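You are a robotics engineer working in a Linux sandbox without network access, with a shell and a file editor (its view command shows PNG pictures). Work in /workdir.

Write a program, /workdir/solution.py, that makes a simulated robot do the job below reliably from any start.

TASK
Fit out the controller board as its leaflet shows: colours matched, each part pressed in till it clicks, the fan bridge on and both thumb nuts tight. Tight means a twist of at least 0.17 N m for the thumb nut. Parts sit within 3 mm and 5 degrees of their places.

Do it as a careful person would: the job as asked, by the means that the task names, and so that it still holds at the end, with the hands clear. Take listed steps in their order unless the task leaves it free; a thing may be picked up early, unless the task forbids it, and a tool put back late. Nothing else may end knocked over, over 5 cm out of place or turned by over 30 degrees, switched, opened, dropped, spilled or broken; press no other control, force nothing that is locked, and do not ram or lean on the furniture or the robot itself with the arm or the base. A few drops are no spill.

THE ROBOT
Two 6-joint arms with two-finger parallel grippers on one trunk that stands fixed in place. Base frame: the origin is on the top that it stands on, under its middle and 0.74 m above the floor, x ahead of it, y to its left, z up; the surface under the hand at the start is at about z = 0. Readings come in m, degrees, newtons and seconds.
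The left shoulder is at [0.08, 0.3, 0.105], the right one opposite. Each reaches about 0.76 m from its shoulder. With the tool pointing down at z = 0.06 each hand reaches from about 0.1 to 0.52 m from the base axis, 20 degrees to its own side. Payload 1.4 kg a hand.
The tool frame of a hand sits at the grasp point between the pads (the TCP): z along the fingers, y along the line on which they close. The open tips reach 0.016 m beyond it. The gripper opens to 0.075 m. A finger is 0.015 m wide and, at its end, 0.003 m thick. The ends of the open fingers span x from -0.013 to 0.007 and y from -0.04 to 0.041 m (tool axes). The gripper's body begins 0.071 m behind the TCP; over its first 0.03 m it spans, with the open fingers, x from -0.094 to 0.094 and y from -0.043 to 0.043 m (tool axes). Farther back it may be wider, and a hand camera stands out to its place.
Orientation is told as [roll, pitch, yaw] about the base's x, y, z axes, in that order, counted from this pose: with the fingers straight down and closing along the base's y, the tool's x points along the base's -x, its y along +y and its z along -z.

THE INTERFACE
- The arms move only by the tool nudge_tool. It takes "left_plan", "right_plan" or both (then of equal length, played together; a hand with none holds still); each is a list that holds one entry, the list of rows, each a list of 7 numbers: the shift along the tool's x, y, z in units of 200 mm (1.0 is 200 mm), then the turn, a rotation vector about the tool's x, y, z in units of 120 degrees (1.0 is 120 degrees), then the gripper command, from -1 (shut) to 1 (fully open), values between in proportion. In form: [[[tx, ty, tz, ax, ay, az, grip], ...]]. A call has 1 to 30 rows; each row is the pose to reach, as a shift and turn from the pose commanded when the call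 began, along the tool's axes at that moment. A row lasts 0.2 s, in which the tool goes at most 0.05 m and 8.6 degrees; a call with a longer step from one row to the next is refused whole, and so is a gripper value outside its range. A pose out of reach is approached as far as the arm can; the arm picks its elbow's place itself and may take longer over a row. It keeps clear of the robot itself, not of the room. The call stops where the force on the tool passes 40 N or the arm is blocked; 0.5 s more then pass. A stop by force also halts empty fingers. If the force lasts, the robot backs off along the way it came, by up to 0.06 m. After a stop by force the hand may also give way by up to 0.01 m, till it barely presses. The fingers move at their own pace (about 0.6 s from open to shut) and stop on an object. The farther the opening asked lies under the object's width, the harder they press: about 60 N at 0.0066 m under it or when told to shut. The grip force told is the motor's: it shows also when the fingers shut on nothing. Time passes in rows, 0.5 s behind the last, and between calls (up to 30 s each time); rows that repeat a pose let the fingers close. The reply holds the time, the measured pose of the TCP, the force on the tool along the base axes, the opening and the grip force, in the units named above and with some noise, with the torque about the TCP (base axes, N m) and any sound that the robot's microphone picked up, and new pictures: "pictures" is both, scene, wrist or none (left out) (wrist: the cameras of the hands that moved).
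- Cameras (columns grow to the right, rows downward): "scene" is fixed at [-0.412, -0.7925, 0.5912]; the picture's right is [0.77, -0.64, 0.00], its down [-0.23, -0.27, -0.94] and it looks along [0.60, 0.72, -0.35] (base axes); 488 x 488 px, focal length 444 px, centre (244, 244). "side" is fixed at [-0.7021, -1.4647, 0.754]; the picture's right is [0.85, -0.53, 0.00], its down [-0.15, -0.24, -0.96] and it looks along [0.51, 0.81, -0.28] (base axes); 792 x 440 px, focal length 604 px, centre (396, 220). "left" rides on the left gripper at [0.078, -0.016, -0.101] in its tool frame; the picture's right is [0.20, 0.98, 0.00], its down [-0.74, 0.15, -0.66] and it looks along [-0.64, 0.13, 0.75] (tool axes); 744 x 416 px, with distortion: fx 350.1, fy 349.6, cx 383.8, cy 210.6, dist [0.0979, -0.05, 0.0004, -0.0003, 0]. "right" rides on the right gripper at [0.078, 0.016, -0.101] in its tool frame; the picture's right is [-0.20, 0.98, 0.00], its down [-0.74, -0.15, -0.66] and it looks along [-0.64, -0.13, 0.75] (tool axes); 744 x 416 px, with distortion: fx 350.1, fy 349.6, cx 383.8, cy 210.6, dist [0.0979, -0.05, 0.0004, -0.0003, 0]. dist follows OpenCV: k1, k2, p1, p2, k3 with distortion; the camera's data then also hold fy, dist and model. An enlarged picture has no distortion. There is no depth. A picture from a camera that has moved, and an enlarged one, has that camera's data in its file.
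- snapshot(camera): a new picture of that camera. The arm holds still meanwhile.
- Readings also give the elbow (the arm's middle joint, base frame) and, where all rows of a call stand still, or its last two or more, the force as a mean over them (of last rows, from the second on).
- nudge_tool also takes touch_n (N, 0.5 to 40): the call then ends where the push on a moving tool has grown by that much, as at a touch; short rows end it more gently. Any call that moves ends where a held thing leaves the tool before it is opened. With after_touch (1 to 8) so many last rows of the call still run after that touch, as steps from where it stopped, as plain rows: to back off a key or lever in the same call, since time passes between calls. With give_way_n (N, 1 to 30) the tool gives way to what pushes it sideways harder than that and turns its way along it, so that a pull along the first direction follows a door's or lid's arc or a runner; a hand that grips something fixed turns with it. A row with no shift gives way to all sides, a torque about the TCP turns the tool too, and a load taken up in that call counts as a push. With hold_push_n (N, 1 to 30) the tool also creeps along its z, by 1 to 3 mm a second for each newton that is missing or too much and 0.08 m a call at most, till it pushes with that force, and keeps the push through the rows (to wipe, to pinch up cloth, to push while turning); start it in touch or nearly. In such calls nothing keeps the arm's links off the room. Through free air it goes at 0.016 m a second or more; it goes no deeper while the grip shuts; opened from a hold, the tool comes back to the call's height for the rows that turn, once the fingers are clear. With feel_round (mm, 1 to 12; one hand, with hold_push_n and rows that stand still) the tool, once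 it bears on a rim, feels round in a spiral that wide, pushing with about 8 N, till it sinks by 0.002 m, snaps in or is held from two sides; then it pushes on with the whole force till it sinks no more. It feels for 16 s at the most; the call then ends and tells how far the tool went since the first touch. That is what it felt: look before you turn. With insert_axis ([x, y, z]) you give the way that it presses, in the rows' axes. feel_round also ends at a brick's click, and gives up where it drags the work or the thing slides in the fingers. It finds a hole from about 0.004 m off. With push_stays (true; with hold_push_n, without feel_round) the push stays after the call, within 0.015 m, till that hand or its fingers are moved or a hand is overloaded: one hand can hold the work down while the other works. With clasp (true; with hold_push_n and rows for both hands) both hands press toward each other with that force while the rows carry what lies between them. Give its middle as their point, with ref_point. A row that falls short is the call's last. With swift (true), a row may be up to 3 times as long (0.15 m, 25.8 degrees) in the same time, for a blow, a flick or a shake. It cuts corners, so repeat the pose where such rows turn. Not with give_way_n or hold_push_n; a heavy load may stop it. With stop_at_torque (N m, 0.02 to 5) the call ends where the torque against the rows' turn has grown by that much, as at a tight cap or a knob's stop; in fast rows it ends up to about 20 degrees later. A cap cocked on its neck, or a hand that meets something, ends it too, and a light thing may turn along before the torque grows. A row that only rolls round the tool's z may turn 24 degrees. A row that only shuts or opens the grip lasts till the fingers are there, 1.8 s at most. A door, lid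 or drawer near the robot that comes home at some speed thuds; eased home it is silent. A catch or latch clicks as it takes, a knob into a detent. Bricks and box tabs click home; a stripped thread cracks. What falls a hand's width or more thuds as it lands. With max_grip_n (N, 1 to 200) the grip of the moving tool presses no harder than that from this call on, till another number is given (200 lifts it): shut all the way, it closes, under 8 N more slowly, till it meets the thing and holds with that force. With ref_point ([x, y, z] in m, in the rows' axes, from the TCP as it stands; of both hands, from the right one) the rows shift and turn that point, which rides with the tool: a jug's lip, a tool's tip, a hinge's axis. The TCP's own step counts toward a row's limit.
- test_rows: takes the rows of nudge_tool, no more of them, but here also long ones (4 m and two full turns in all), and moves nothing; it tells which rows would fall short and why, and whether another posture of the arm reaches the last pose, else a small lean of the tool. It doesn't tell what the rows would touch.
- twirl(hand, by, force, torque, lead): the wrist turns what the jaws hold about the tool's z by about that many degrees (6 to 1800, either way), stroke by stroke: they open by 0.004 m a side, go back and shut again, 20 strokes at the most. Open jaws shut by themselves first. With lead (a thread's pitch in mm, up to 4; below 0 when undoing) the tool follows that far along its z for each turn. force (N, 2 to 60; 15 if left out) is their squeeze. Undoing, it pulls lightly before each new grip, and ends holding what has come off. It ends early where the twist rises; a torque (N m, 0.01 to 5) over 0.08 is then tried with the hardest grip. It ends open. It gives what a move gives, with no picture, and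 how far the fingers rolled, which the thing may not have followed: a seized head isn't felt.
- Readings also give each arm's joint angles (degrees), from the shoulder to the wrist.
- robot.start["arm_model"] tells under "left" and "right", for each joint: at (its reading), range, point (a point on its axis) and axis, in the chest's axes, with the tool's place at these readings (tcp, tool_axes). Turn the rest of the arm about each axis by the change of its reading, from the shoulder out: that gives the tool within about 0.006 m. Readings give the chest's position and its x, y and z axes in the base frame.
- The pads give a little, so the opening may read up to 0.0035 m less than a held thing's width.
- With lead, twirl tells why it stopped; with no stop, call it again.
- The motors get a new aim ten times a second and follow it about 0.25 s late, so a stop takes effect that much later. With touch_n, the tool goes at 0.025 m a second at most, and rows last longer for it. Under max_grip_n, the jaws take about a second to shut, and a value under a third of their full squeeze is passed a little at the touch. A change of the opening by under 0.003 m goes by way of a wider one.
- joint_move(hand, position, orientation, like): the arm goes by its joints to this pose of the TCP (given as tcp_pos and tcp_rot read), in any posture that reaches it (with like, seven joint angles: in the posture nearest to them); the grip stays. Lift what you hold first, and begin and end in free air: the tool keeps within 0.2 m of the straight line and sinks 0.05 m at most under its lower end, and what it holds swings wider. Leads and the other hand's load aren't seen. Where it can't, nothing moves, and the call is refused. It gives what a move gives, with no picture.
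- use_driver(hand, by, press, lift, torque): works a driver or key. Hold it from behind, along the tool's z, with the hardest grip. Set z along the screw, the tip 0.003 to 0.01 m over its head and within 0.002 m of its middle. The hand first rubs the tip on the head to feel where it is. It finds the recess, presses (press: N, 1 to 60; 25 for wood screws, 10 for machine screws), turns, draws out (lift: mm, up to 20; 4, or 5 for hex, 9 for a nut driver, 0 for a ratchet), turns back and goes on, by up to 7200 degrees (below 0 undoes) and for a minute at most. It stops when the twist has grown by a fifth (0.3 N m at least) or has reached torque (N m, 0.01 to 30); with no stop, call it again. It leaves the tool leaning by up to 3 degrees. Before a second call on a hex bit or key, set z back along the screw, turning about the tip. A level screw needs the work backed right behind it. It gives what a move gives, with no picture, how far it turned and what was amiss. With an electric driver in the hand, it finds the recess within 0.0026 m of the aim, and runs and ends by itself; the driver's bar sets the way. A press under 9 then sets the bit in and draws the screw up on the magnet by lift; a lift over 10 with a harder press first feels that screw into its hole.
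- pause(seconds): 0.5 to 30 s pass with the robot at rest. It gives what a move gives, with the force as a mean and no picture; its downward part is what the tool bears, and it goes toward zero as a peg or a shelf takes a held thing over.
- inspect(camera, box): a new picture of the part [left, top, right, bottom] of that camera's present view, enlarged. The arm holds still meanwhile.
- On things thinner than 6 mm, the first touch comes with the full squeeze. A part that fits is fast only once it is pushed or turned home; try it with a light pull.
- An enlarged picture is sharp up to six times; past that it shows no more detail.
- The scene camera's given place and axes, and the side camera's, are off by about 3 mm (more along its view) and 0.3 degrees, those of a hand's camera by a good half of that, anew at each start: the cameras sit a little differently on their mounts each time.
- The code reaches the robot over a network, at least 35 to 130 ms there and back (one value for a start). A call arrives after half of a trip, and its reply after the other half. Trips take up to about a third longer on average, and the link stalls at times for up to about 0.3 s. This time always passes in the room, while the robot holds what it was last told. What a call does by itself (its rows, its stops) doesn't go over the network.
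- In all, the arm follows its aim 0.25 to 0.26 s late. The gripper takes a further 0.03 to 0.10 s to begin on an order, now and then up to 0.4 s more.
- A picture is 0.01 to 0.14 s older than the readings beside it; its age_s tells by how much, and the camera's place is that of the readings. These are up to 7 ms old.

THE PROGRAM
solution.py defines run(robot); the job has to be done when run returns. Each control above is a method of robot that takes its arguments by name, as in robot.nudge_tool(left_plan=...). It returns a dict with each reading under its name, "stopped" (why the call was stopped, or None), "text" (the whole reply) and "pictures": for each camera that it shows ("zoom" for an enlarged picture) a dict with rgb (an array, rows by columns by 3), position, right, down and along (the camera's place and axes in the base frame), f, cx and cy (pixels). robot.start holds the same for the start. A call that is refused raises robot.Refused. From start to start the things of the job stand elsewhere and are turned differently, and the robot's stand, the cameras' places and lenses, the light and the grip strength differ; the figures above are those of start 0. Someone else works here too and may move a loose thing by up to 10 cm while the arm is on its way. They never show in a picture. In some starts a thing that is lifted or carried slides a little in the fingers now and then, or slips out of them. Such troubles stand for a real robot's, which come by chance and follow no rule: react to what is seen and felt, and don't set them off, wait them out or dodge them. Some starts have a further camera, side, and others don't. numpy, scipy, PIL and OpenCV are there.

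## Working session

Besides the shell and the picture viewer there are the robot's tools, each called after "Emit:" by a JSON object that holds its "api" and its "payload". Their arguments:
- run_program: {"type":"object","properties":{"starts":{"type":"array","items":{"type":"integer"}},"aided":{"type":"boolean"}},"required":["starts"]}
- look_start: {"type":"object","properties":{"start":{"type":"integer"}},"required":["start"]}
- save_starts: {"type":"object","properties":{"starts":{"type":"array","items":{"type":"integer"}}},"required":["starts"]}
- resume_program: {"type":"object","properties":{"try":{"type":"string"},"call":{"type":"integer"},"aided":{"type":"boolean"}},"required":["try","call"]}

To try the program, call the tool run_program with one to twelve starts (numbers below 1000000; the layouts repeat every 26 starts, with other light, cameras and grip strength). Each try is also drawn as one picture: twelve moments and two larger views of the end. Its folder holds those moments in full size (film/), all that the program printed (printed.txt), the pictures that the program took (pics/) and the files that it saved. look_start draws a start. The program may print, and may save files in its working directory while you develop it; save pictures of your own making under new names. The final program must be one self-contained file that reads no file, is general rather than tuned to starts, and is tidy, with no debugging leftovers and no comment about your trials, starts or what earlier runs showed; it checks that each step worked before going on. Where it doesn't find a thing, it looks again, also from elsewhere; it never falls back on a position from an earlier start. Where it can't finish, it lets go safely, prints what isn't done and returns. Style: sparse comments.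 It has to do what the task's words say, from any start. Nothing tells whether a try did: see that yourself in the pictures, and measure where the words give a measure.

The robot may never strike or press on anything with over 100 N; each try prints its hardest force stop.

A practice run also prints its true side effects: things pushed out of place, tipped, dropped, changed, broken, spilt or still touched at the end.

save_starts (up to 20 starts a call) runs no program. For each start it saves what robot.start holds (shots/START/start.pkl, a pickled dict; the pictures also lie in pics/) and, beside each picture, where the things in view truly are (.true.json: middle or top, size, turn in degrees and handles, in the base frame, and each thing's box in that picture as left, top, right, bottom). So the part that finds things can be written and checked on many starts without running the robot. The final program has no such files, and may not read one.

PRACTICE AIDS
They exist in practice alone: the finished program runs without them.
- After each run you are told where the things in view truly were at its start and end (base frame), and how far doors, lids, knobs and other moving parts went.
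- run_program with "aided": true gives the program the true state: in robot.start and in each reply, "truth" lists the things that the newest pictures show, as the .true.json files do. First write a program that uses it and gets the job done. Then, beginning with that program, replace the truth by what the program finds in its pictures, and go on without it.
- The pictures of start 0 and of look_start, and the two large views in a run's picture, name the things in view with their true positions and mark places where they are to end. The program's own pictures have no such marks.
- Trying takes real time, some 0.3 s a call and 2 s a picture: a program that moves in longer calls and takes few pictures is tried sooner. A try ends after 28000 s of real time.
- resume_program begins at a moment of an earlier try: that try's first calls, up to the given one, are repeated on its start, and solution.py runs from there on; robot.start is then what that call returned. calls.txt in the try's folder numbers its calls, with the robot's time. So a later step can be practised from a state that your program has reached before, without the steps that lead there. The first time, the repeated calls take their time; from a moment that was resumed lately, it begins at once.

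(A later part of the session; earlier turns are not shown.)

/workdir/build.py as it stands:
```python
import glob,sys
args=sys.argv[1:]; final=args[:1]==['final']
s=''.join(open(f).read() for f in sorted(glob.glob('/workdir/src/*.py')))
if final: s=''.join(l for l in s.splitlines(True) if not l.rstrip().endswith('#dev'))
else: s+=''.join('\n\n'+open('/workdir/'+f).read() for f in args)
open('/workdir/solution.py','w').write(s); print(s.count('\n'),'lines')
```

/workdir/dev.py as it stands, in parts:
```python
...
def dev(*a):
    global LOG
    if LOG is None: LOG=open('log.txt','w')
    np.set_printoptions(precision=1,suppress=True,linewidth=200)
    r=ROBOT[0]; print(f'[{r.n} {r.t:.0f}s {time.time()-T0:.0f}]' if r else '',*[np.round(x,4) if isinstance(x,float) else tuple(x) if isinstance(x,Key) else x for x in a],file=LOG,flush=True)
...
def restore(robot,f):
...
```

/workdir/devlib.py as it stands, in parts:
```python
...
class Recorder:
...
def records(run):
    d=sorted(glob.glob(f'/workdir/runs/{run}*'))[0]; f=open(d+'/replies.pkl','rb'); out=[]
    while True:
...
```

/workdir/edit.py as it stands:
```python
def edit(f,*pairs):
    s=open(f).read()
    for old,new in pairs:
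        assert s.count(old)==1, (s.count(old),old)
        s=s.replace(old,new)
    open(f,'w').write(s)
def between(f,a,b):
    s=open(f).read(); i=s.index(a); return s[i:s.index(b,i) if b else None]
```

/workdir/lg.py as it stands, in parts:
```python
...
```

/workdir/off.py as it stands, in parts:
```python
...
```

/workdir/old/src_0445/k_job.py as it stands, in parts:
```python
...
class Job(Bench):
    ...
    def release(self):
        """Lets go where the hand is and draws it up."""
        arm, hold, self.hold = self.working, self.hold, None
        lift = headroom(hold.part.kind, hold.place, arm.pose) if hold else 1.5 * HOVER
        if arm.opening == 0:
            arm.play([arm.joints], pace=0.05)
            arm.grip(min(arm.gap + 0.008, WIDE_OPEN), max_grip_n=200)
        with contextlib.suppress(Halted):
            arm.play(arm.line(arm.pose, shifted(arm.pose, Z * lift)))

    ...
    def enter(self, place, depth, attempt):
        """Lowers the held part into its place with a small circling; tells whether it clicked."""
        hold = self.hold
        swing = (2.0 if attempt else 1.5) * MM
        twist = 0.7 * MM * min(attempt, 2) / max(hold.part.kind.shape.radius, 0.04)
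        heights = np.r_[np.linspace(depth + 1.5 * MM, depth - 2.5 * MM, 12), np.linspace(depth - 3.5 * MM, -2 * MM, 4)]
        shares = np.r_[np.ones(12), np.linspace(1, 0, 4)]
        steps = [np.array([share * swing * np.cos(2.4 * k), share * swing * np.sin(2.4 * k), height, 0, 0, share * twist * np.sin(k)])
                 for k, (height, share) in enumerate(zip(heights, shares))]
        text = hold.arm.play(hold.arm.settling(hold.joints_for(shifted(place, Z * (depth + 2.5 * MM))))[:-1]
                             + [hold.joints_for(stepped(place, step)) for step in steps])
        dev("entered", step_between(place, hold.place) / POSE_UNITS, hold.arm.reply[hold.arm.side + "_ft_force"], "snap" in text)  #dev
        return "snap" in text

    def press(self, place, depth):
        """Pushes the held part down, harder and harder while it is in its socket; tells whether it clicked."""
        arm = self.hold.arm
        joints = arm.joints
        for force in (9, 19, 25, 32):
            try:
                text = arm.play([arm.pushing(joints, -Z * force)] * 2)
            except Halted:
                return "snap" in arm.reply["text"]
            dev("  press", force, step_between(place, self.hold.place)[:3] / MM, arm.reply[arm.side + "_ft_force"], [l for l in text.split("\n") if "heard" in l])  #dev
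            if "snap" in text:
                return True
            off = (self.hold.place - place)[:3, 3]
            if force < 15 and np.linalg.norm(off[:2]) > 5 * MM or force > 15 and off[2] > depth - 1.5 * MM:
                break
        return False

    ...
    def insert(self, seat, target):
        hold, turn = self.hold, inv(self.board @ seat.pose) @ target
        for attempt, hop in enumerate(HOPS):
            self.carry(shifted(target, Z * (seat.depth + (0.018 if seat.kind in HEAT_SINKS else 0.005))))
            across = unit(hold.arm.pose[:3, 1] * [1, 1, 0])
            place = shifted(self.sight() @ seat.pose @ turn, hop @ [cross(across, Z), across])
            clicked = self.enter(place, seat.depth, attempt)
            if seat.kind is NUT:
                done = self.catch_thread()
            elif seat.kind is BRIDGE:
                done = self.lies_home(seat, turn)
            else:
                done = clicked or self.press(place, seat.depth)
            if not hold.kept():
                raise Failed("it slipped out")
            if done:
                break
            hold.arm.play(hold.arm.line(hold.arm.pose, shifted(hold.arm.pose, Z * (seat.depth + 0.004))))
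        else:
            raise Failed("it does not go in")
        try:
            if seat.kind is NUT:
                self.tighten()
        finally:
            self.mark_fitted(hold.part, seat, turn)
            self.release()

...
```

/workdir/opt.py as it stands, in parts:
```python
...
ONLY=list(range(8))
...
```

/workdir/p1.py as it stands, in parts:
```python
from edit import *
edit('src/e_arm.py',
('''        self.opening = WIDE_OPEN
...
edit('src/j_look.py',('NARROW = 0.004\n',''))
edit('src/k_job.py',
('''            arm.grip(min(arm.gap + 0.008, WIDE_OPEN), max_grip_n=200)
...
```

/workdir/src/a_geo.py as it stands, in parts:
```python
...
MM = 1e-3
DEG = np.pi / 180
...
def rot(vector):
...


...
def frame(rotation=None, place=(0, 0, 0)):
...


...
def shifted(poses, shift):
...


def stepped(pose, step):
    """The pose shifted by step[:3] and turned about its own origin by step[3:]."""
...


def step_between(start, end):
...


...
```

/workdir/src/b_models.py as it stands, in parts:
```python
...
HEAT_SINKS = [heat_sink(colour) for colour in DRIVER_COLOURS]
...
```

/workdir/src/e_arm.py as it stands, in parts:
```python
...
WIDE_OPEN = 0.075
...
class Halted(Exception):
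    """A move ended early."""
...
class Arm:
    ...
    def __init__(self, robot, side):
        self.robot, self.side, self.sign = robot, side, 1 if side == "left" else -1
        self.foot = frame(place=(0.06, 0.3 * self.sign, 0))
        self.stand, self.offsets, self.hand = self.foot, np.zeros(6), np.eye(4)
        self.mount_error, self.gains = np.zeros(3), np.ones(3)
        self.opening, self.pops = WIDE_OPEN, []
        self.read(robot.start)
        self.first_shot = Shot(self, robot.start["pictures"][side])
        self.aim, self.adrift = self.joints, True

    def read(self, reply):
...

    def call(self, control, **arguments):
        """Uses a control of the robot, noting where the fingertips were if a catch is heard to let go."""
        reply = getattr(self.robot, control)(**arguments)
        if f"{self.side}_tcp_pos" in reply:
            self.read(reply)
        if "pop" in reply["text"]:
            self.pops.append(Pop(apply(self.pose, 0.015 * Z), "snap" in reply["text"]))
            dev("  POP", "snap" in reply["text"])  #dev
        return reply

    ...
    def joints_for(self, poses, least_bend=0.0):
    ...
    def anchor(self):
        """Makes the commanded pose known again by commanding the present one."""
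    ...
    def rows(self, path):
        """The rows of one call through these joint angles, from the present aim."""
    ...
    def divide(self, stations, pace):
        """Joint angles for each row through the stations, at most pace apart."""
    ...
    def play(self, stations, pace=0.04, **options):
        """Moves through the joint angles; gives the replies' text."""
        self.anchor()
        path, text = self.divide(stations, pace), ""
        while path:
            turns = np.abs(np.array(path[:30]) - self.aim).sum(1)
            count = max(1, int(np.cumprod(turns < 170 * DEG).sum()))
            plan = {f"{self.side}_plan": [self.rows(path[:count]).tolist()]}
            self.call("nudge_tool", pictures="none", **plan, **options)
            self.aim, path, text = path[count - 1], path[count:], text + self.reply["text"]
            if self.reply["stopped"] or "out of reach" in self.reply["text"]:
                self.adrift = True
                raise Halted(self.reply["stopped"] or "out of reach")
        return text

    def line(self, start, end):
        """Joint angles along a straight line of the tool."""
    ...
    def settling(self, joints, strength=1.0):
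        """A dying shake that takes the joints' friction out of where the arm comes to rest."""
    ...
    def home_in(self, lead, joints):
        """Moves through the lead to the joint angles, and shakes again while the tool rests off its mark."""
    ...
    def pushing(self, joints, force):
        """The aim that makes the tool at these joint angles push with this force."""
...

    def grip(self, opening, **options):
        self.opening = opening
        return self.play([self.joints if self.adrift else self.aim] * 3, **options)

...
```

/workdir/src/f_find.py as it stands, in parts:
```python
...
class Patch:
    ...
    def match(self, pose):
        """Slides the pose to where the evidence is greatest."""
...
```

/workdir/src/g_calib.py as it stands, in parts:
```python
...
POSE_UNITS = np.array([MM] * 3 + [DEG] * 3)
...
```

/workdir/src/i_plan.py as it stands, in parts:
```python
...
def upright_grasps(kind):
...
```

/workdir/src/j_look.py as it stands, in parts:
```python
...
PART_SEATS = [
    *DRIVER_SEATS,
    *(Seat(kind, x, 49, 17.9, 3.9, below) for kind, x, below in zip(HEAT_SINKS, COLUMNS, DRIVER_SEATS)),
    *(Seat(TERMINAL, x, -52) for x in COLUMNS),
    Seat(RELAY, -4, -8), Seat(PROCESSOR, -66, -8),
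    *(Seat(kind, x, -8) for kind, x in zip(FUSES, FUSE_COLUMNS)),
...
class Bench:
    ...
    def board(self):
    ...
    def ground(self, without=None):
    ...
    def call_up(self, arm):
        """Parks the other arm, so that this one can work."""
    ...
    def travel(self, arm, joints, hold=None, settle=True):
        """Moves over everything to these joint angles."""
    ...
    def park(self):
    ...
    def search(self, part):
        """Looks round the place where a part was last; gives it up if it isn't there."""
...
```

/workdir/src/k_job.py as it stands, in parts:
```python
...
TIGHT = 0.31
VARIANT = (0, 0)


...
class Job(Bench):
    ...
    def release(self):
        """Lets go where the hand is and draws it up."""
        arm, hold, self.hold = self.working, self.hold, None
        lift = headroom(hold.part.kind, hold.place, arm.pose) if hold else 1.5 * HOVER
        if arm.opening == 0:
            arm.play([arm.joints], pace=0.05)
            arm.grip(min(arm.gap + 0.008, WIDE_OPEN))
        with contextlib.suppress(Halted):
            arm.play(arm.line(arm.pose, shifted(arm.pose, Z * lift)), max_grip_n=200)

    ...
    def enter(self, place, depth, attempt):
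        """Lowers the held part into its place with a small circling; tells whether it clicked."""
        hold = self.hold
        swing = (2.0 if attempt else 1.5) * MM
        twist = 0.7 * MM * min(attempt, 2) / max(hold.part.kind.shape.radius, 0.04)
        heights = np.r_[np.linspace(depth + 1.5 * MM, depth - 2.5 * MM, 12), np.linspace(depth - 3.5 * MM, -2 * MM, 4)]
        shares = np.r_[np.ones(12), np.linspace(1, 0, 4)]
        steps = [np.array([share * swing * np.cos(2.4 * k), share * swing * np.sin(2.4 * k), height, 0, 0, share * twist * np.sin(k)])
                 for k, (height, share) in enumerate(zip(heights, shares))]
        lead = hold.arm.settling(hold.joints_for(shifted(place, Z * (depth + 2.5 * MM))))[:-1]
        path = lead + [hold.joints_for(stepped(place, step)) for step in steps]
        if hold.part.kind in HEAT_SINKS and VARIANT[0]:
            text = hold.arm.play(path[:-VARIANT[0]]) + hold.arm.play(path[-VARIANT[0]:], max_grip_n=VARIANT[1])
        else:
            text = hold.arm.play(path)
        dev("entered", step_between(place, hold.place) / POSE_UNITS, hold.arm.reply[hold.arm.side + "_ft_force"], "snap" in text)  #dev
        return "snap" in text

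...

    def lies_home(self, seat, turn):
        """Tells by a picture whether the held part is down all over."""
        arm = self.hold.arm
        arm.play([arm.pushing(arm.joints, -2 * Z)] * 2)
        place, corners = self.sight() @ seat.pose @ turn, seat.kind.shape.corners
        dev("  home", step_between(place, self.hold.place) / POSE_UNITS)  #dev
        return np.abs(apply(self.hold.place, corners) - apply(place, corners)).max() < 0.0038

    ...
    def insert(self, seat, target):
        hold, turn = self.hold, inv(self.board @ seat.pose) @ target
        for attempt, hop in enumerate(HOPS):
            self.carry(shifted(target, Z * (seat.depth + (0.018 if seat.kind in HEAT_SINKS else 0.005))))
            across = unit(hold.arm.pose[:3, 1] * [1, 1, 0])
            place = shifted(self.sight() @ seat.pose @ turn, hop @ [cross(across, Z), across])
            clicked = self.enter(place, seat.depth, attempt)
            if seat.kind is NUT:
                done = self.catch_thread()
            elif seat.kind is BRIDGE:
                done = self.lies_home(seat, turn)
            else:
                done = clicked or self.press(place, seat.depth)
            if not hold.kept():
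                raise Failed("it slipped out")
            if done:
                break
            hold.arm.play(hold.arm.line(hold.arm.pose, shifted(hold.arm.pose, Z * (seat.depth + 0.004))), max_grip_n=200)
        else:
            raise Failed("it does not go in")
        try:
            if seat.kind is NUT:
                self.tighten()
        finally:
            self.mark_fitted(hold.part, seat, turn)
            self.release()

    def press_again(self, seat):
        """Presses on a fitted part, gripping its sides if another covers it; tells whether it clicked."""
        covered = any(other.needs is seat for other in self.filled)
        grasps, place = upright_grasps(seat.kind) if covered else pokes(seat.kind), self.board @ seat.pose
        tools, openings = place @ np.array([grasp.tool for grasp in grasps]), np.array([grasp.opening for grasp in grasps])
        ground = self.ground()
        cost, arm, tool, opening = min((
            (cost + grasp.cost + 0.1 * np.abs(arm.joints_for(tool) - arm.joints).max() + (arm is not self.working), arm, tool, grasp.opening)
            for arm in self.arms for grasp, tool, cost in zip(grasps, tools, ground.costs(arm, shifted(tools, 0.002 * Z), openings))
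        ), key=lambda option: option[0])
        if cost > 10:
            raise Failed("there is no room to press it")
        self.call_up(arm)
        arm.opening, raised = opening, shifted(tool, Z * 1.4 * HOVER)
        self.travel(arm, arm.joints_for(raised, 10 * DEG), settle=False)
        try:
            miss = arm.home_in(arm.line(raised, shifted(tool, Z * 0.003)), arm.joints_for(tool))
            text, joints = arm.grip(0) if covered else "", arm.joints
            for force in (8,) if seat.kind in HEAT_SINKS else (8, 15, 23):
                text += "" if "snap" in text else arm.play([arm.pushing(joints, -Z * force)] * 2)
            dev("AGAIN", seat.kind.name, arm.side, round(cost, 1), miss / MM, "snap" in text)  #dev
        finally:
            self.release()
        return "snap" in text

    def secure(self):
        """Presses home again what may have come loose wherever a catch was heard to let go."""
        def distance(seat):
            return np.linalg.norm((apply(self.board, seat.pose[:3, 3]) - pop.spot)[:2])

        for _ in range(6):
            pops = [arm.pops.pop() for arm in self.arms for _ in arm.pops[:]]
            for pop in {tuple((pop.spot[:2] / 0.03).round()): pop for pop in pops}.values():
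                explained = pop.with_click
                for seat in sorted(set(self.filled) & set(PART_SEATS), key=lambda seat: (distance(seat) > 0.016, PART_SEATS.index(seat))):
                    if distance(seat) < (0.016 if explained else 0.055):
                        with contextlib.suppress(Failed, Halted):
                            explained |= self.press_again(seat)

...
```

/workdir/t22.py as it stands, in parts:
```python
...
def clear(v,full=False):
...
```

```bash
cd /workdir && cat > q10.py <<'E'
import sys,re,numpy as np
from devlib import records
d,R=records(sys.argv[1]); a,b=map(int,sys.argv[2:4]); L=[l for l in open(d+'/log.txt') if re.match(r'\[\d+ ',l)]
for n,name,kw,o in R:
    if a<=n<=b:
        s='left' if 'left_plan' in kw else 'right'; h=[l[7:] for l in o.get('text','').split('\n') if l.startswith('heard')]
        if name=='nudge_tool': rows=np.array(kw[s+'_plan'][0]); print(n,s[0],len(rows),'g%.2f'%rows[-1,6],o[s+'_finger_gap'],o[s+'_tcp_pos'],o[s+'_ft_force'],kw.get('max_grip_n',''),*h,(o['stopped'] or '')[:70])
        else: print(n,name,*h)
        for l in L:
            if int(l[1:].split()[0])==n: print('      ',l.split('] ',1)[1].strip()[:130])
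E
grep -n POP runs/035_start5[14]/log.txt | cut -c1-70; n=$(grep POP runs/035_start51/log.txt | tail -1 | sed 's/^\[\([0-9]*\).*/\1/'); python q10.py 035_start51 $((n-2)) $((n+4)); n=$(grep POP runs/035_start54/log.txt | head -1 | sed 's/^\[\([0-9]*\).*/\1/'); python q10.py 035_start54 $((n-2)) $((n+4)); n=$(grep POP runs/035_start54/log.txt | tail -1 | sed 's/^\[\([0-9]*\).*/\1/'); python q10.py 035_start54 $((n-9)) $((n+2));  n=$(grep TROUBLE runs/035_start42/log.txt | head -1 | sed 's/^\[\([0-9]*\).*/\1/'); python q10.py 035_start42 $((n-12)) $((n+3))
```

```text
runs/035_start51/log.txt:116:[284 590s 615]   POP False
runs/035_start51/log.txt:125:[315 652s 647]   POP False
runs/035_start54/log.txt:52:[180 392s 474]   POP False
runs/035_start54/log.txt:56:[201 424s 490]   POP False
313 l 17 g-1.00 0.0128 [0.3223, -0.1158, 0.059] [2.0, -4.2, 2.4]  
314 l 6 g-1.00 0.0138 [0.3229, -0.1156, 0.0579] [-0.4, 0.6, -0.3] 4 snap 
       entered [ 0.3 -0.3  0.6 -0.2  0.1 -0.1] [-0.4, 0.6, -0.3] True
315 l 1 g-1.00 0.0138 [0.3225, -0.1156, 0.058] [-0.7, 2.3, -1.1]  pop 
       POP False
316 l 3 g-0.42 0.0216 [0.3229, -0.1155, 0.058] [-0.1, -0.1, -0.6]  
317 l 3 g-0.42 0.0216 [0.3228, -0.1144, 0.081] [-1.3, 3.5, -2.4] 200 
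318 l 22 g0.15 0.0428 [0.3165, -0.1133, 0.0776] [3.4, -1.9, 1.0]  
319 l 12 g0.15 0.0428 [0.3177, -0.1134, 0.043] [-0.2, -0.4, -0.6]  
178 r 2 g-1.00 0.014 [0.372, -0.07, 0.0475] [-5.8, -3.1, 13.8]  snap 
       press 19 [ 3.  -0.1 -5. ] [-5.8, -3.1, 13.8] ['heard: snap']
179 r 1 g-1.00 0.014 [0.3708, -0.0709, 0.0512] [-0.8, -0.8, 1.4]  
180 r 3 g-0.41 0.022 [0.3712, -0.0709, 0.0516] [0.9, 1.1, 1.6]  pop 
       POP False
181 r 3 g-0.41 0.022 [0.3702, -0.0719, 0.0767] [-2.2, -1.1, -2.7] 200 
182 r 9 g-0.12 0.0327 [0.3629, -0.0698, 0.0714] [6.2, 3.5, 1.4]  
183 r 12 g-0.12 0.0327 [0.3623, -0.0694, 0.0405] [0.3, 0.3, -0.3]  
184 r 3 g-1.00 0.022 [0.3625, -0.0691, 0.0404] [1.6, 1.6, 0.0]  
192 r 12 g-0.89 0.0033 [0.3698, -0.0693, 0.0666] [0.0, -0.7, 0.0]  snap 
193 r 2 g-0.89 0.0033 [0.3712, -0.0696, 0.0637] [2.6, 0.4, 7.5]  
       AGAIN blue heat sink right 0.0 [0.7 0.2 0.5] False
194 r 4 g-0.89 0.0033 [0.3711, -0.0704, 0.1] [-5.9, -3.5, -2.2] 200 
195 r 7 g-0.12 0.033 [0.3602, -0.0228, 0.0783] [1.3, 2.3, 1.9]  
196 r 12 g-0.12 0.033 [0.3615, -0.0222, 0.0401] [-1.3, -2.3, -1.2]  
197 r 3 g-1.00 0.0218 [0.3615, -0.022, 0.0402] [-1.0, -0.3, -0.2]  
198 r 2 g-1.00 0.0218 [0.362, -0.0219, 0.0386] [0.9, 1.0, 8.2]  
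199 r 2 g-1.00 0.0218 [0.3619, -0.0219, 0.0372] [2.1, 1.3, 13.6]  
200 r 2 g-1.00 0.0218 [0.3618, -0.0221, 0.0359] [-0.4, -1.3, 20.3]  
       AGAIN red driver module right 0.6 [ 0.5  0.5 -0.4] False
201 r 2 g-1.00 0.0218 [0.3609, -0.0216, 0.0398] [-1.1, -0.4, 1.1]  pop 
       POP False
202 r 3 g-0.21 0.0298 [0.3616, -0.0228, 0.0409] [-4.2, -4.6, -0.2]  
203 r 4 g-0.21 0.0298 [0.3605, -0.0244, 0.0731] [-0.1, -1.2, -2.1] 200 
118 l 14 g-1.00 0.0218 [0.3669, 0.2765, 0.0495] [-0.7, 0.5, -0.7]  
119 inspect
       sight 6 0.76 342 0.92 803 inhand [ 0.2 -0.4  0.2 -0.2  0.5  0. ] host [-0.6 -0.3  1.  -0.   0.  -0. ]
120 l 23 g-1.00 0.0218 [0.3663, 0.2773, 0.0406] [0.5, -0.2, 1.2]  
       entered [ 0.5  0.1  2.6 -0.  -0.3  0.1] [0.5, -0.2, 1.2] False
121 l 2 g-1.00 0.0218 [0.366, 0.277, 0.0378] [-1.1, -0.7, 6.6]  snap 
       press 9 [ 0.1 -0.2 -0.2] [-1.1, -0.7, 6.6] ['heard: snap']
122 l 1 g-1.00 0.0218 [0.3658, 0.2769, 0.0385] [0.6, -1.2, 0.3]  
123 l 3 g-0.21 0.0304 [0.3659, 0.2769, 0.0384] [0.0, -0.1, -1.4]  
124 l 3 g-0.21 0.0304 [0.3649, 0.2775, 0.0607] [-2.6, 0.5, -1.7] 200 
       CHECKPOINT 3 call 124
       plan purple driver module left (0, 1, -1, 0, 0, 0) final True cost 0.3
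125 l 22 g0.15 0.0428 [0.2816, 0.4891, 0.0537] [-0.4, -0.1, -1.0]  
126 inspect
       examine 7 purple driver module 1.0 0.94 [-1.6 -0.1  0.  -0.  -0.   1. ]
127 l 12 g0.15 0.0428 [0.2808, 0.4888, 0.0281] [-0.2, 0.0, -0.6]  
128 l 3 g-1.00 0.0318 [0.2805, 0.4887, 0.0281] [-0.5, 0.2, -0.3]  
       picked [0.8 0.2 0.5] gap 0.0318 w 0.033
129 l 3 g-1.00 0.0318 [0.2783, 0.4861, 0.0478] [-2.2, -1.5, -3.1]  
130 l 25 g-1.00 0.0179 [0.3694, 0.2278, 0.053] [-2.3, -0.4, 0.7]  
       TROUBLE purple driver module Failed('it slipped out')
131 l 1 g-1.00 0.0179 [0.3698, 0.228, 0.0531] [0.2, 1.2, 0.1]  
132 l 3 g-0.31 0.0258 [0.3698, 0.2281, 0.0531] [-0.5, 0.8, -0.1]  
133 l 3 g-0.31 0.0258 [0.3692, 0.2289, 0.0728] [0.6, 0.3, -1.8] 200 
```

```bash
cd /workdir && cat > p2.py <<'E'
from edit import *
edit('src/e_arm.py',
('self.opening, self.pops = WIDE_OPEN, []','self.opening, self.clicks, self.pops = WIDE_OPEN, 0, []'),
('''        """Uses a control of the robot, noting where the fingertips were if a catch is heard to let go."""''','''        """Uses a control of the robot; counts clicks, and notes where the fingertips were if a catch is heard to let go."""'''),
('''        if "pop" in reply["text"]:
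''','''        self.clicks += "snap" in reply["text"]
        if "pop" in reply["text"]:
'''),
('''        """Moves through the joint angles; gives the replies' text."""
        self.anchor()
        path, text = self.divide(stations, pace), ""
''','''        """Moves through the joint angles."""
        self.anchor()
        path = self.divide(stations, pace)
'''),
('''self.aim, path, text = path[count - 1], path[count:], text + self.reply["text"]''','''self.aim, path = path[count - 1], path[count:]'''),
('''                raise Halted(self.reply["stopped"] or "out of reach")
        return text
''','''                raise Halted(self.reply["stopped"] or "out of reach")
'''),
('''        return self.play([self.joints if self.adrift else self.aim] * 3, **options)''','''        self.play([self.joints if self.adrift else self.aim] * 3)'''),
('def grip(self, opening, **options):','def grip(self, opening):'),
)
f='src/k_job.py'
edit(f,
('VARIANT = (0, 0)\n',''),
(between(f,'        lead = hold.arm.settling(hold.joints_for(shifted(place, Z * (depth + 2.5','    def lies_home'),
'''        hold.arm.play(hold.arm.settling(hold.joints_for(shifted(place, Z * (depth + 2.5 * MM))))[:-1]
                      + [hold.joints_for(stepped(place, step)) for step in steps])
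        dev("entered", step_between(place, hold.place) / POSE_UNITS, hold.arm.reply[hold.arm.side + "_ft_force"], "snap" in hold.arm.reply["text"])  #dev

    def press(self, place, depth, clicks):
        """Pushes the held part down, harder and harder while it is in its socket; tells whether it clicked."""
        arm = self.hold.arm
        joints = arm.joints
        with contextlib.suppress(Halted):
            for force in (9, 19, 25, 32):
                if arm.clicks > clicks:
                    break
                arm.play([arm.pushing(joints, -Z * force)] * 2)
                dev("  press", force, step_between(place, self.hold.place)[:3] / MM, arm.reply[arm.side + "_ft_force"], [l for l in arm.reply["text"].split("\\n") if "heard" in l])  #dev
                off = (self.hold.place - place)[:3, 3]
                if force < 15 and np.linalg.norm(off[:2]) > 5 * MM or force > 15 and off[2] > depth - 1.5 * MM:
                    break
        return arm.clicks > clicks

'''),
('"""Lowers the held part into its place with a small circling; tells whether it clicked."""','"""Lowers the held part into its place with a small circling."""'),
('''            clicked = self.enter(place, seat.depth, attempt)
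''','''            clicks = hold.arm.clicks
            self.enter(place, seat.depth, attempt)
'''),
('done = clicked or self.press(place, seat.depth)','done = self.press(place, seat.depth, clicks)'),
('Z * (seat.depth + 0.004))), max_grip_n=200)','Z * (seat.depth + 0.004))))'),
('Z * lift)), max_grip_n=200)','Z * lift)))'),
(between(f,'        try:\n            miss = arm.home_in(arm.line(raised','    def secure'),
'''        clicks = arm.clicks
        try:
            arm.home_in(arm.line(raised, shifted(tool, Z * 0.003)), arm.joints_for(tool))
            if covered:
                arm.grip(0)
            joints = arm.joints
            for force in (8,) if seat.kind in HEAT_SINKS else (8, 15, 23):
                if arm.clicks == clicks:
                    arm.play([arm.pushing(joints, -Z * force)] * 2)
            dev("AGAIN", seat.kind.name, arm.side, round(cost, 1), arm.clicks > clicks)  #dev
        finally:
            self.release()
        return arm.clicks > clicks

'''),
)
E
python p2.py && grep -n "= .*arm.play\|= .*\.grip(" src/*.py; cat > x8.py <<'E'
RESUME='031_start54/ck08.pkl'; ONLY=[]
def run(robot):
    ROBOT[0]=robot=Recorder(robot); job,_=restore(robot,'/workdir/runs/'+RESUME); rng=np.random.default_rng(1); S={}
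    for arm in job.arms: arm.adrift=True
    for seat in PART_SEATS[4:8]:
        for s in (seat.needs,seat): job.press_again(s)
    job.secure()
    for seat in PART_SEATS[4:8]:
      for arm in job.arms:
        place=job.board@seat.pose; G=upright_grasps(seat.kind); ground=job.ground()
        costs=ground.costs(arm,shifted(place@np.array([g.tool for g in G]),.002*Z),np.array([g.opening for g in G]))+[g.cost for g in G]
        if costs.min()>4: continue
        for k in range(12):
            g=G[np.argsort(costs)[k//4%2]]; variant=k%4
            tool=place@frame(rot(rng.normal(0,.5*DEG,3)),rng.normal(0,.5*MM,3)*[1,1,0])@g.tool; raised=shifted(tool,Z*.03)
            job.call_up(arm); arm.opening=g.opening
            try:
                job.travel(arm,arm.joints_for(raised),settle=False)
                arm.play(arm.line(raised,shifted(tool,Z*.003))+arm.settling(arm.joints_for(tool),.75)); j=arm.joints
                arm.opening=0; arm.play([j]*3+[arm.pushing(j,-9*Z)]*2); a=len(arm.pops); jj=arm.joints
                if variant==0: arm.play([arm.joints],pace=.05)
                if variant==1: arm.play([arm.pushing(j,-5*Z)],pace=.05)
                if variant==3: arm.play([j],pace=.05)
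                b=len(arm.pops); arm.grip(arm.gap+.008); c=len(arm.pops); z=(arm.pose-tool)[:3,3]/MM; f=arm.reply[arm.side+'_ft_force']
                arm.play(arm.line(tool,raised)); d=len(arm.pops)
                dev('CYCLE',seat.kind.name[:3],arm.side,tuple(g.key)[1:4],'v',variant,'pops',a,b-a,c-b,d-c,z,f)
            except Halted as e: dev('HALT',str(e)[:80]); job.release()
            if arm.pops: arm.pops[:]=[arm.pops[-1]._replace(with_click=True)]
            for _ in range(4):
                if any(a.pops for a in job.arms):
                    for a in job.arms: a.pops.clear()
                    for s in (seat.needs,seat): job.press_again(s)
    job.park()
E
python build.py dev.py x8.py
```

```text
2126 lines
```

Emit:
{"api": "resume_program", "payload": {"try": "031_start54", "call": 191}}

```text
start 54: the program ran to its end; ended at 2594 s after 1224 calls; force stops 0; side effects: none; picture: runs/036_start54/film.png
truly, at the start (base frame, m): fan bridge middle [0.466, -0.027, 0.007], turned -89.0 degrees; red driver module middle [0.175, -0.002, 0.011], turned -17.0 degrees; red heat sink middle [0.413, 0.105, 0.009], turned -54.0 degrees; blue driver module middle [0.212, 0.091, 0.011], turned -121.0 degrees; blue heat sink middle [0.349, 0.121, 0.009], turned 37.0 degrees; yellow driver module middle [0.204, -0.061, 0.011], turned -26.0 degrees; yellow heat sink middle [0.312, 0.09, 0.009], turned -166.0 degrees; purple driver module middle [0.387, 0.175, 0.011], turned -99.0 degrees; purple heat sink middle [0.154, -0.112, 0.009], turned -73.0 degrees; terminal block middle [0.413, -0.179, 0.011], turned -69.0 degrees; terminal block middle [0.107, -0.12, 0.011], turned 111.0 degrees; terminal block middle [0.398, -0.288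, 0.011], turned 37.0 degrees; processor module middle [0.41, 0.049, 0.01], turned -103.0 degrees; relay middle [0.447, 0.175, 0.016], turned -144.0 degrees; red fuse middle [0.221, -0.379, 0.015], turned -113.0 degrees; blue fuse middle [0.284, -0.277, 0.015], turned -13.0 degrees
truly, at the end (base frame, m): fan bridge middle [0.466, -0.027, 0.007], turned -89.0 degrees; red driver module middle [0.367, -0.031, 0.023], turned -90.0 degrees; red heat sink middle [0.372, -0.031, 0.039], turned -90.0 degrees; blue driver module middle [0.367, -0.077, 0.023], turned -90.0 degrees; blue heat sink middle [0.372, -0.077, 0.039], turned 90.0 degrees; yellow driver module middle [0.367, -0.123, 0.023], turned -90.0 degrees; yellow heat sink middle [0.372, -0.123, 0.039], turned 89.0 degrees; purple driver module middle [0.367, -0.169, 0.023], turned -90.0 degrees; purple heat sink middle [0.372, -0.169, 0.039], turned -90.0 degrees; terminal block middle [0.413, -0.179, 0.011], turned -69.0 degrees; terminal block middle [0.231, -0.212, 0.011], turned -105.0 degrees; terminal block middle [0.107, -0.12, 0.011], turned 111.0 degrees; terminal block middle [0.398, -0.288, 0.011], turned 37.0 degrees; processor module middle [0.41, 0.049, 0.01], turned -103.0 degrees; relay middle [0.447, 0.175, 0.016], turned -144.0 degrees; red fuse middle [0.221, -0.379, 0.015], turned -113.0 degrees
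```

```bash
cd /workdir; cat > q11.py <<'E'
import sys,glob,re,numpy as np,collections
S=collections.defaultdict(list); L=open(glob.glob(f'runs/{sys.argv[1]}*/log.txt')[0]).read().split('\n')
for l in L:
    m=re.search(r'v (\d) pops (\d) (\d) (\d) (\d) \[(.*?)\] \[(.*?)\]',l)
    if m: S[m[1]].append([*map(int,m.groups()[1:5]),*map(float,m[6].split()),*eval(m[7])])
np.set_printoptions(precision=1,suppress=True)
for v,a in sorted(S.items()):
    a=np.array(a); ok=a[:,0]==0; print(v,len(a),'grip/push pops',int((~ok).sum()),'then unload/open/lift',a[ok,1:4].sum(0),'drop',a[:,4:7].mean(0),'maxdev',np.abs(a[:,4:7]).max(0),'force',a[:,7:].mean(0))
print(collections.Counter(re.sub(r'.*AGAIN \w+ (\w+).* (\w+)$',r'\1 \2',l) for l in L if 'AGAIN' in l),sum('POP' in l for l in L),[l for l in L if 'HALT' in l])
E
python q11.py 036; tail -3 runs/036*/printed.txt
```

```text
0 24 grip/push pops 10 then unload/open/lift [1. 1. 0.] drop [ 0.2  0.8 -0. ] maxdev [2.2 2.4 4.3] force [0.  0.4 0.2]
1 23 grip/push pops 10 then unload/open/lift [0. 0. 0.] drop [-0.8  2.6 -3.4] maxdev [4.  5.3 7.7] force [-0.2 -0.2  2.2]
2 22 grip/push pops 9 then unload/open/lift [0. 0. 2.] drop [-1.1  2.9 -8. ] maxdev [ 8.5  7.3 15.5] force [-0.3  0.6  5.3]
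3 24 grip/push pops 5 then unload/open/lift [3. 0. 1.] drop [ 0.4 -0.  -0.1] maxdev [2.3 1.8 3.6] force [0.2 0.5 0. ]
Counter({'heat False': 46, 'driver True': 33, 'driver False': 17, 'heat True': 4}) 48 ['[275 563s 115] HALT out of reach', '[407 802s 218] HALT out of reach', '[608 1152s 375] HALT out of reach']
```

```bash
cd /workdir; cp -r src old/src_0900; cat t12.py | head -30; python lg.py 031_start48 | grep -v "refused" | cut -c1-170;  python lg.py 031_start51 | grep -v "refused" | cut -c1-170; cat dv.py | head -30
```

```text
from off import *
import sys
load_src(globals(),'j'); dev=print
INV=pickle.load(open('v/inv13.pkl','rb')); K={k.name:k for k in KINDS}; ims=[]
for s in map(int,sys.argv[1:]):
    arms,shots,B=calibrated(globals(),s); U,clutter=INV[s]; U=[[K[n],P] for n,P in U]; done=[]; t0=time.time()
    for S in PART_SEATS+TOP_SEATS:
        k=S.kind; c=[u for u in U if u[0] is k and not any(u is d for d in done)]
        if not c: continue
        u=min(c,key=lambda u:u[1][:3,3]@B[:3,0]); G=Ground(clutter,[(BOARD.shape,B)]+[(ARM_FOOT,a.foot) for a in arms]+[(v[0].shape,v[1]) for v in U if v is not u])
        for i in range(4):
            t=time.time(); M=G.plan(arms,k,u[1],B@S.pose,set())
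            if not M: print(s,k.name,'NONE'); break
            m=M[0]; T=m.source@m.grasp.tool; c=body_clearance(m.arm,m.arm.joints_for(T[None]),m.grasp.opening)[0]
            if m.cost>3 or i: print(s,'  '*i,k.name,u[1][:2,3].round(2).tolist(),round(u[1][2,2],2),'cost',round(m.cost,1),m.final,m.arm.side,m.grasp.key,'clear',round(c*1e3),round(time.time()-t),'s')
            if m.final: break
            r=max(k.rests,key=lambda r:max(((r@tn)[2,:3]@m.target[2,:3]) for tn in k.turns)); tn=max(k.turns,key=lambda tn:(r@tn)[2,:3]@m.target[2,:3])
            R=Rotation.align_vectors(Z,m.target[:3,:3]@(r@tn)[2,:3])[0].as_matrix()@m.target[:3,:3]
            u[1]=shifted(lying(k,R),apply(m.target,k.shape.centre)*[1,1,0])
        done.append(u); u[1]=B@S.pose
== 031_start48
[78 133s 126] calib [9, 0] rms [0.31, 0.53, 0.5, 0.15, 0.1, 0.12] stand [-6.3  0.  -0
[78 133s 272] stock [('yellow fuse', 0.53, 1.0), ('relay', 0.51, 1.0), ('fan bridge', 0.51, 1.0), ('terminal block', 0.46, 1.0), ('thumb nut', 0.41, 1
[163 321s 447] stock [('yellow fuse', 0.54, 1.0), ('terminal block', 0.52, 1.0), ('blue fuse', 0.48, 1.0)] 15
[212 457s 538] plan purple heat sink left (0, 0, 1, -5, -20, 3) final False cost 6.4
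[215 467s 545] examine 15 purple heat sink None
[220 478s 554] found again [592.2 531.8  11. ] 0.5798 0.9997
[220 478s 554] TROUBLE purple heat sink Failed('it is not where it was')
[222 481s 559] plan purple heat sink left (0, 1, 1, -35, -10, 3) final False cost 6.5
[230 499s 574] sight 18 0.39 92 0.0 0 inhand [-2.1 -0.  -1.6 -0.   0.7 -0. ] host [0. 0. 0. 0. 0. 0.]
[279 611s 672] plan terminal block left (0, 0, 1, -20, 0, 0) final False cost 3.9
[366 764s 840] stock [('yellow fuse', 0.53, 1.0), ('red fuse', 0.45, -0.0), ('blue fuse', 0.45, 1.0)] 7
[408 849s 950] stock [('yellow fuse', 0.44, 0.0), ('red fuse', 0.43, -0.0), ('blue fuse', 0.42, 1.0)] 7
[425 927s 994] plan red fuse right (0, 1, -1, 45, 0, 0) final False cost 11.1
[428 934s 1001] examine 36 red fuse 0.17 0.06 [ -5.2  -3.    9.8  89.9  19.3 -34.8]
[430 940s 1007] found again [415.4 135.    6.8] 0.6577 -0.1459
[430 940s 1007] TROUBLE red fuse Failed('it is not where it was')
[432 944s 1011] examine 37 red fuse 0.78 0.75 [-12.4  -8.2   0.1  -0.    0.    1.2]
[434 952s 1016] plan red fuse left (0, 1, -1, 100, 0, 0) final False cost 10.7
[437 958s 1022] examine 39 red fuse None
[439 961s 1026] found again [401.6  96.6   4.5] 0.8015 -0.0002
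[439 961s 1026] TROUBLE red fuse Failed('it is not where it was')
[441 964s 1031] plan red fuse left (0, 1, -1, 90, 0, 0) final False cost 11.3
[454 990s 1058] plan red fuse left (0, 1, 1, -55, 0, 0) final False cost 5.2
[489 1071s 1134] examine 49 blue fuse 0.27 0.15 [ 1.8 -0.1 -0.   0.  -0.  -2.5]
[491 1074s 1138] found again [444.7 719.2  14.4] 0.3902 1.0
[493 1080s 1145] found again [471.2 715.6  14.5] 0.3859 0.0001
[496 1087s 1154] TROUBLE blue fuse Failed('it is not where it was')
[539 1149s 1244] stock [('yellow fuse', 0.53, 1.0), ('blue fuse', 0.44, 1.0)] 5
[541 1182s 1260] examine 50 blue fuse 0.29 0.11 [-10.4  -9.1   0.   -0.   -0.  -17. ]
[543 1186s 1267] found again [ 660.6 -545.    14.4] 0.3638 -1.0
[545 1193s 1278] TROUBLE blue fuse Failed('it is not where it was')
[589 1259s 1371] stock [('yellow fuse', 0.53, 1.0), ('blue fuse', 0.44, 1.0)] 5
[591 1292s 1390] examine 51 blue fuse 0.21 0.1 [-10.8 -12.2   0.    0.   -0.   -9.7]
[593 1296s 1399] found again [ 651.6 -463.1   14.4] 0.4046 1.0
[595 1305s 1414] found again [ 651.6 -463.1   14.4] 0.4046 1.0
[595 1305s 1414] TROUBLE blue fuse Failed('it is not where it was')
[598 1321s 1422] examine 52 yellow fuse 0.58 0.26 [10.3 11.3  0.  -0.  -0.  -1.5]
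[603 1336s 1430] examine 53 yellow fuse 0.95 0.85 [-10.  -11.5   0.1  -0.    0.    0.7]
[659 1418s 1528] stock [('blue fuse', 0.43, 1.0)] 4
[701 1503s 1621] stock [('blue fuse', 0.41, 1.0)] 4
[703 1536s 1640] examine 56 blue fuse 0.27 0.15 [ -0.8   6.1   0.    0.   -0.  -21. ]
[707 1545s 1652] found again [724.1 257.8  14.5] 0.3903 -1.0
[710 1552s 1662] found again [724.1 257.8  14.5] 0.3903 -1.0
[710 1552s 1662] TROUBLE blue fuse Failed('it is not where it was')
[753 1615s 1756] stock [('blue fuse', 0.41, 1.0)] 4
[755 1648s 1778] examine 57 blue fuse 0.21 0.06 [ 5.8 11.1  0.  -0.   0.   0.6]
[757 1652s 1783] found again [ 576.1 -499.7   14.9] 0.4124 0.9969
[759 1658s 1790] found again [ 592.2 -653.5   14.4] 0.498 1.0
[762 1667s 1801] found again [ 592.2 -653.5   14.4] 0.498 1.0
[762 1667s 1801] TROUBLE blue fuse Failed('it is not where it was')
[764 1678s 1808] examine 58 blue fuse 0.17 0.04 [  -5.9    8.3   28.7 -171.3  -54.6   -0.3]
[766 1682s 1812] found again [ 674.3 -494.2   14.4] 0.3527 1.0
[766 1682s 1812] TROUBLE blue fuse Failed('it is not where it was')
[809 1742s 1890] stock [('fan bridge', 0.56, 1.0), ('blue fuse', 0.36, 1.0)] 4
[811 1775s 1908] examine 59 blue fuse 0.26 0.11 [-9.2 -9.2  0.   0.  -0.  24.4]
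[816 1784s 1919] TROUBLE blue fuse Failed('it is not where it was')
[844 1853s 1965] sight 65 0.31 34 0.73 138 inhand [-0.1  0.2 -0.3  0.  -0.1 -0. ] host [-0.7 -0.   0.5  0.  -0.1  0. ]
[1017 2374s 2463] END 18 fitted 386 MB 646 cpu s
== 031_start51
[81 148s 137] calib [9, 10] rms [1.58, 1.15, 1.31, 0.32, 0.28, 0.18] stand [-4.   0.1
[81 148s 264] stock [('purple driver module', 0.73, 1.0), ('terminal block', 0.58, 1.0), ('fan bridge', 0.56, 1.0), ('thumb nut', 0.52, 1.0)] 19
[86 191s 284] examine 1 red driver module None
[88 196s 289] found again [107.5 152.9  10.9] 0.946 1.0
[88 196s 289] TROUBLE red driver module Failed('it is not where it was')
[138 310s 367]   press 25 [0.1 1.  2.7] [-1.4, 0.6, 22.4] []
[139 311s 368]   press 32 [-2.3  2.9 -5.6] [-1.9, 1.4, 26.2] []
[142 316s 372] sight 9 0.76 349 0.9 821 inhand [-1.2 -0.5 -0.6 -0.1 -4.8 -0.4] host [ 0.  -0.4 -0.1 -0.   0.  -0.1]
[146 324s 379]   press 25 [0.5 0.6 3.1] [-3.0, 1.7, 21.5] []
[147 325s 379]   press 32 [-0.9  2.7 -3.6] [-3.4, 2.0, 27.3] []
[177 394s 428] examine 13 red heat sink 0.96 0.97 [-0.1 -2.5  0.   0.   0.  13.3]
[201 446s 469]   press 25 [-1.  -0.9  1.5] [-1.6, 1.7, 22.4] []
[202 447s 470]   press 32 [-2.4  1.3 -5.1] [0.9, -0.8, 27.0] []
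[209 460s 481]   press 25 [-1.1  0.5  0.1] [-0.9, 0.4, 23.0] []
[210 461s 482]   press 32 [-2.9  1.5 -5.2] [-1.1, 1.0, 27.0] []
[230 503s 513]   press 25 [-1.5 -1.2  0.9] [-2.7, 2.4, 22.6] []
[231 504s 514]   press 32 [-3.5  0.  -5.6] [0.7, -0.7, 29.1] []
[238 517s 526]   press 25 [-2.  -0.3 -0.1] [-0.9, 2.2, 21.4] []
[239 518s 527]   press 32 [-2.4  1.5 -5.9] [-1.1, -0.1, 28.3] []
[265 583s 579] examine 26 terminal block 1.02 0.92 [ -3.6   0.6  -0.1  -0.   -0.1 177. ]
[351 750s 752] stock [] 8
[393 835s 839] stock [] 8
[429 950s 923]   press 25 [-2.3 -0.3  2.1] [0.2, 2.0, 20.4] []
[430 951s 924]   press 32 [-3.8  1.6 -1.3] [-0.2, 2.5, 26.6] []
[530 1134s 1091] stock [] 3
[572 1208s 1165] stock [] 3
[717 1585s 1497] plan thumb nut right (0, 0, 1, -35, 0, -1) final False cost 6.7
[721 1603s 1509] examine 50 thumb nut 0.36 0.23 [ 8.9 -7.5 -0.   0.   0.  -7.3]
[723 1606s 1514] found again [ 367.8 -788.1    6.2] 0.4689 1.0
[726 1613s 1522] found again [ 406.  -643.1   12.2] 0.4572 -0.0
[728 1619s 1530] found again [ 406.  -643.1   12.2] 0.4572 -0.0
[728 1619s 1530] TROUBLE thumb nut Failed('it is not where it was')
[731 1628s 1536] examine 51 thumb nut 0.23 0.23 [ -5.3 -11.   -0.    0.    0.  -43. ]
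[733 1631s 1541] found again [ 367.3 -790.6   12.3] 0.4665 0.0001
[736 1637s 1550] found again [ 367.9 -787.    12.2] 0.4812 -0.0003
[739 1646s 1562] found again [ 368.4 -790.     6.3] 0.451 1.0
[739 1646s 1562] TROUBLE thumb nut Failed('it is not where it was')
[741 1655s 1568] examine 52 thumb nut 0.44 0.3 [-8.7 -5.5  0.5  1.7 -2.  -7.1]
[743 1659s 1572] found again [ 366.6 -790.9    6.2] 0.4889 1.0
[749 1672s 1587] found again [ 370.7 -790.5   12.3] 0.4139 0.0001
[749 1672s 1587] TROUBLE thumb nut Failed('it is not where it was')
[793 1736s 1642] stock [] 1
[793 1736s 1644] plan thumb nut right (0, 0, 1, -35, 0, -1) final False cost 6.8
[796 1758s 1659] examine 53 thumb nut 0.37 0.26 [10.5 -6.9  0.  -0.   0.  -0.3]
[798 1761s 1663] found again [ 161.3 -744.2   12.2] 0.3862 0.0
[801 1768s 1672] found again [ 403.9 -647.9   12.2] 0.4447 -0.0
[803 1774s 1682] found again [ 403.9 -647.9   12.2] 0.4447 -0.0
[803 1774s 1682] TROUBLE thumb nut Failed('it is not where it was')
[846 1840s 1750] stock [('thumb nut', 0.6, 1.0)] 1
[939 2129s 1973] END 19 fitted 413 MB 306 cpu s
import json,cv2,numpy as np,glob,pickle,time
np.set_printoptions(precision=2,suppress=True,linewidth=170)
def loadpic(f):
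    d=json.load(open(f[:-4]+'.json')); d['rgb']=cv2.imread(f)[...,::-1].copy(); return d
def load_src(g,upto='z'):
    for f in sorted(glob.glob('/workdir/src/*.py')):
        if f.split('/')[-1][0]<=upto: exec(compile(open(f).read(),f,'exec'),g)
def draw(view,fits,sc=2,crop=None):
    im=np.clip(view.image,0,255).astype(np.uint8)[...,::-1]
    im=cv2.resize(im,None,fx=sc,fy=sc,interpolation=cv2.INTER_CUBIC); allp=[]
    for F in fits:
        for o,(px,w) in zip(getattr(F,'outlines',[]),getattr(F,'found',[])):
            if o.view is not view: continue
            P=view.project(o.points@F.pose[:3,:3].T+F.pose[:3,3]); e=np.abs(((px-P)*o.normals).sum(1)); allp.append(P)
            for p,ww,ee in zip(P,w,e):
                c=(255,255,0) if ww>0.15 and ee<1.3 else (255,0,255) if ww>0.15 else (0,0,0)
                cv2.circle(im,tuple(int(a) for a in (p+0.5)*sc*8-4),8,c,-1,cv2.LINE_AA,3)
    if crop and allp:
        P=np.vstack(allp); c=((P.min(0)+P.max(0))/2*sc).astype(int); r=int((P.max(0)-P.min(0)).max()*sc*0.62)+8
        im=np.pad(im,((r,r),(r,r),(0,0)))[c[1]:c[1]+2*r,c[0]:c[0]+2*r]; im=cv2.resize(im,(crop,crop),interpolation=cv2.INTER_AREA)
    return im
```

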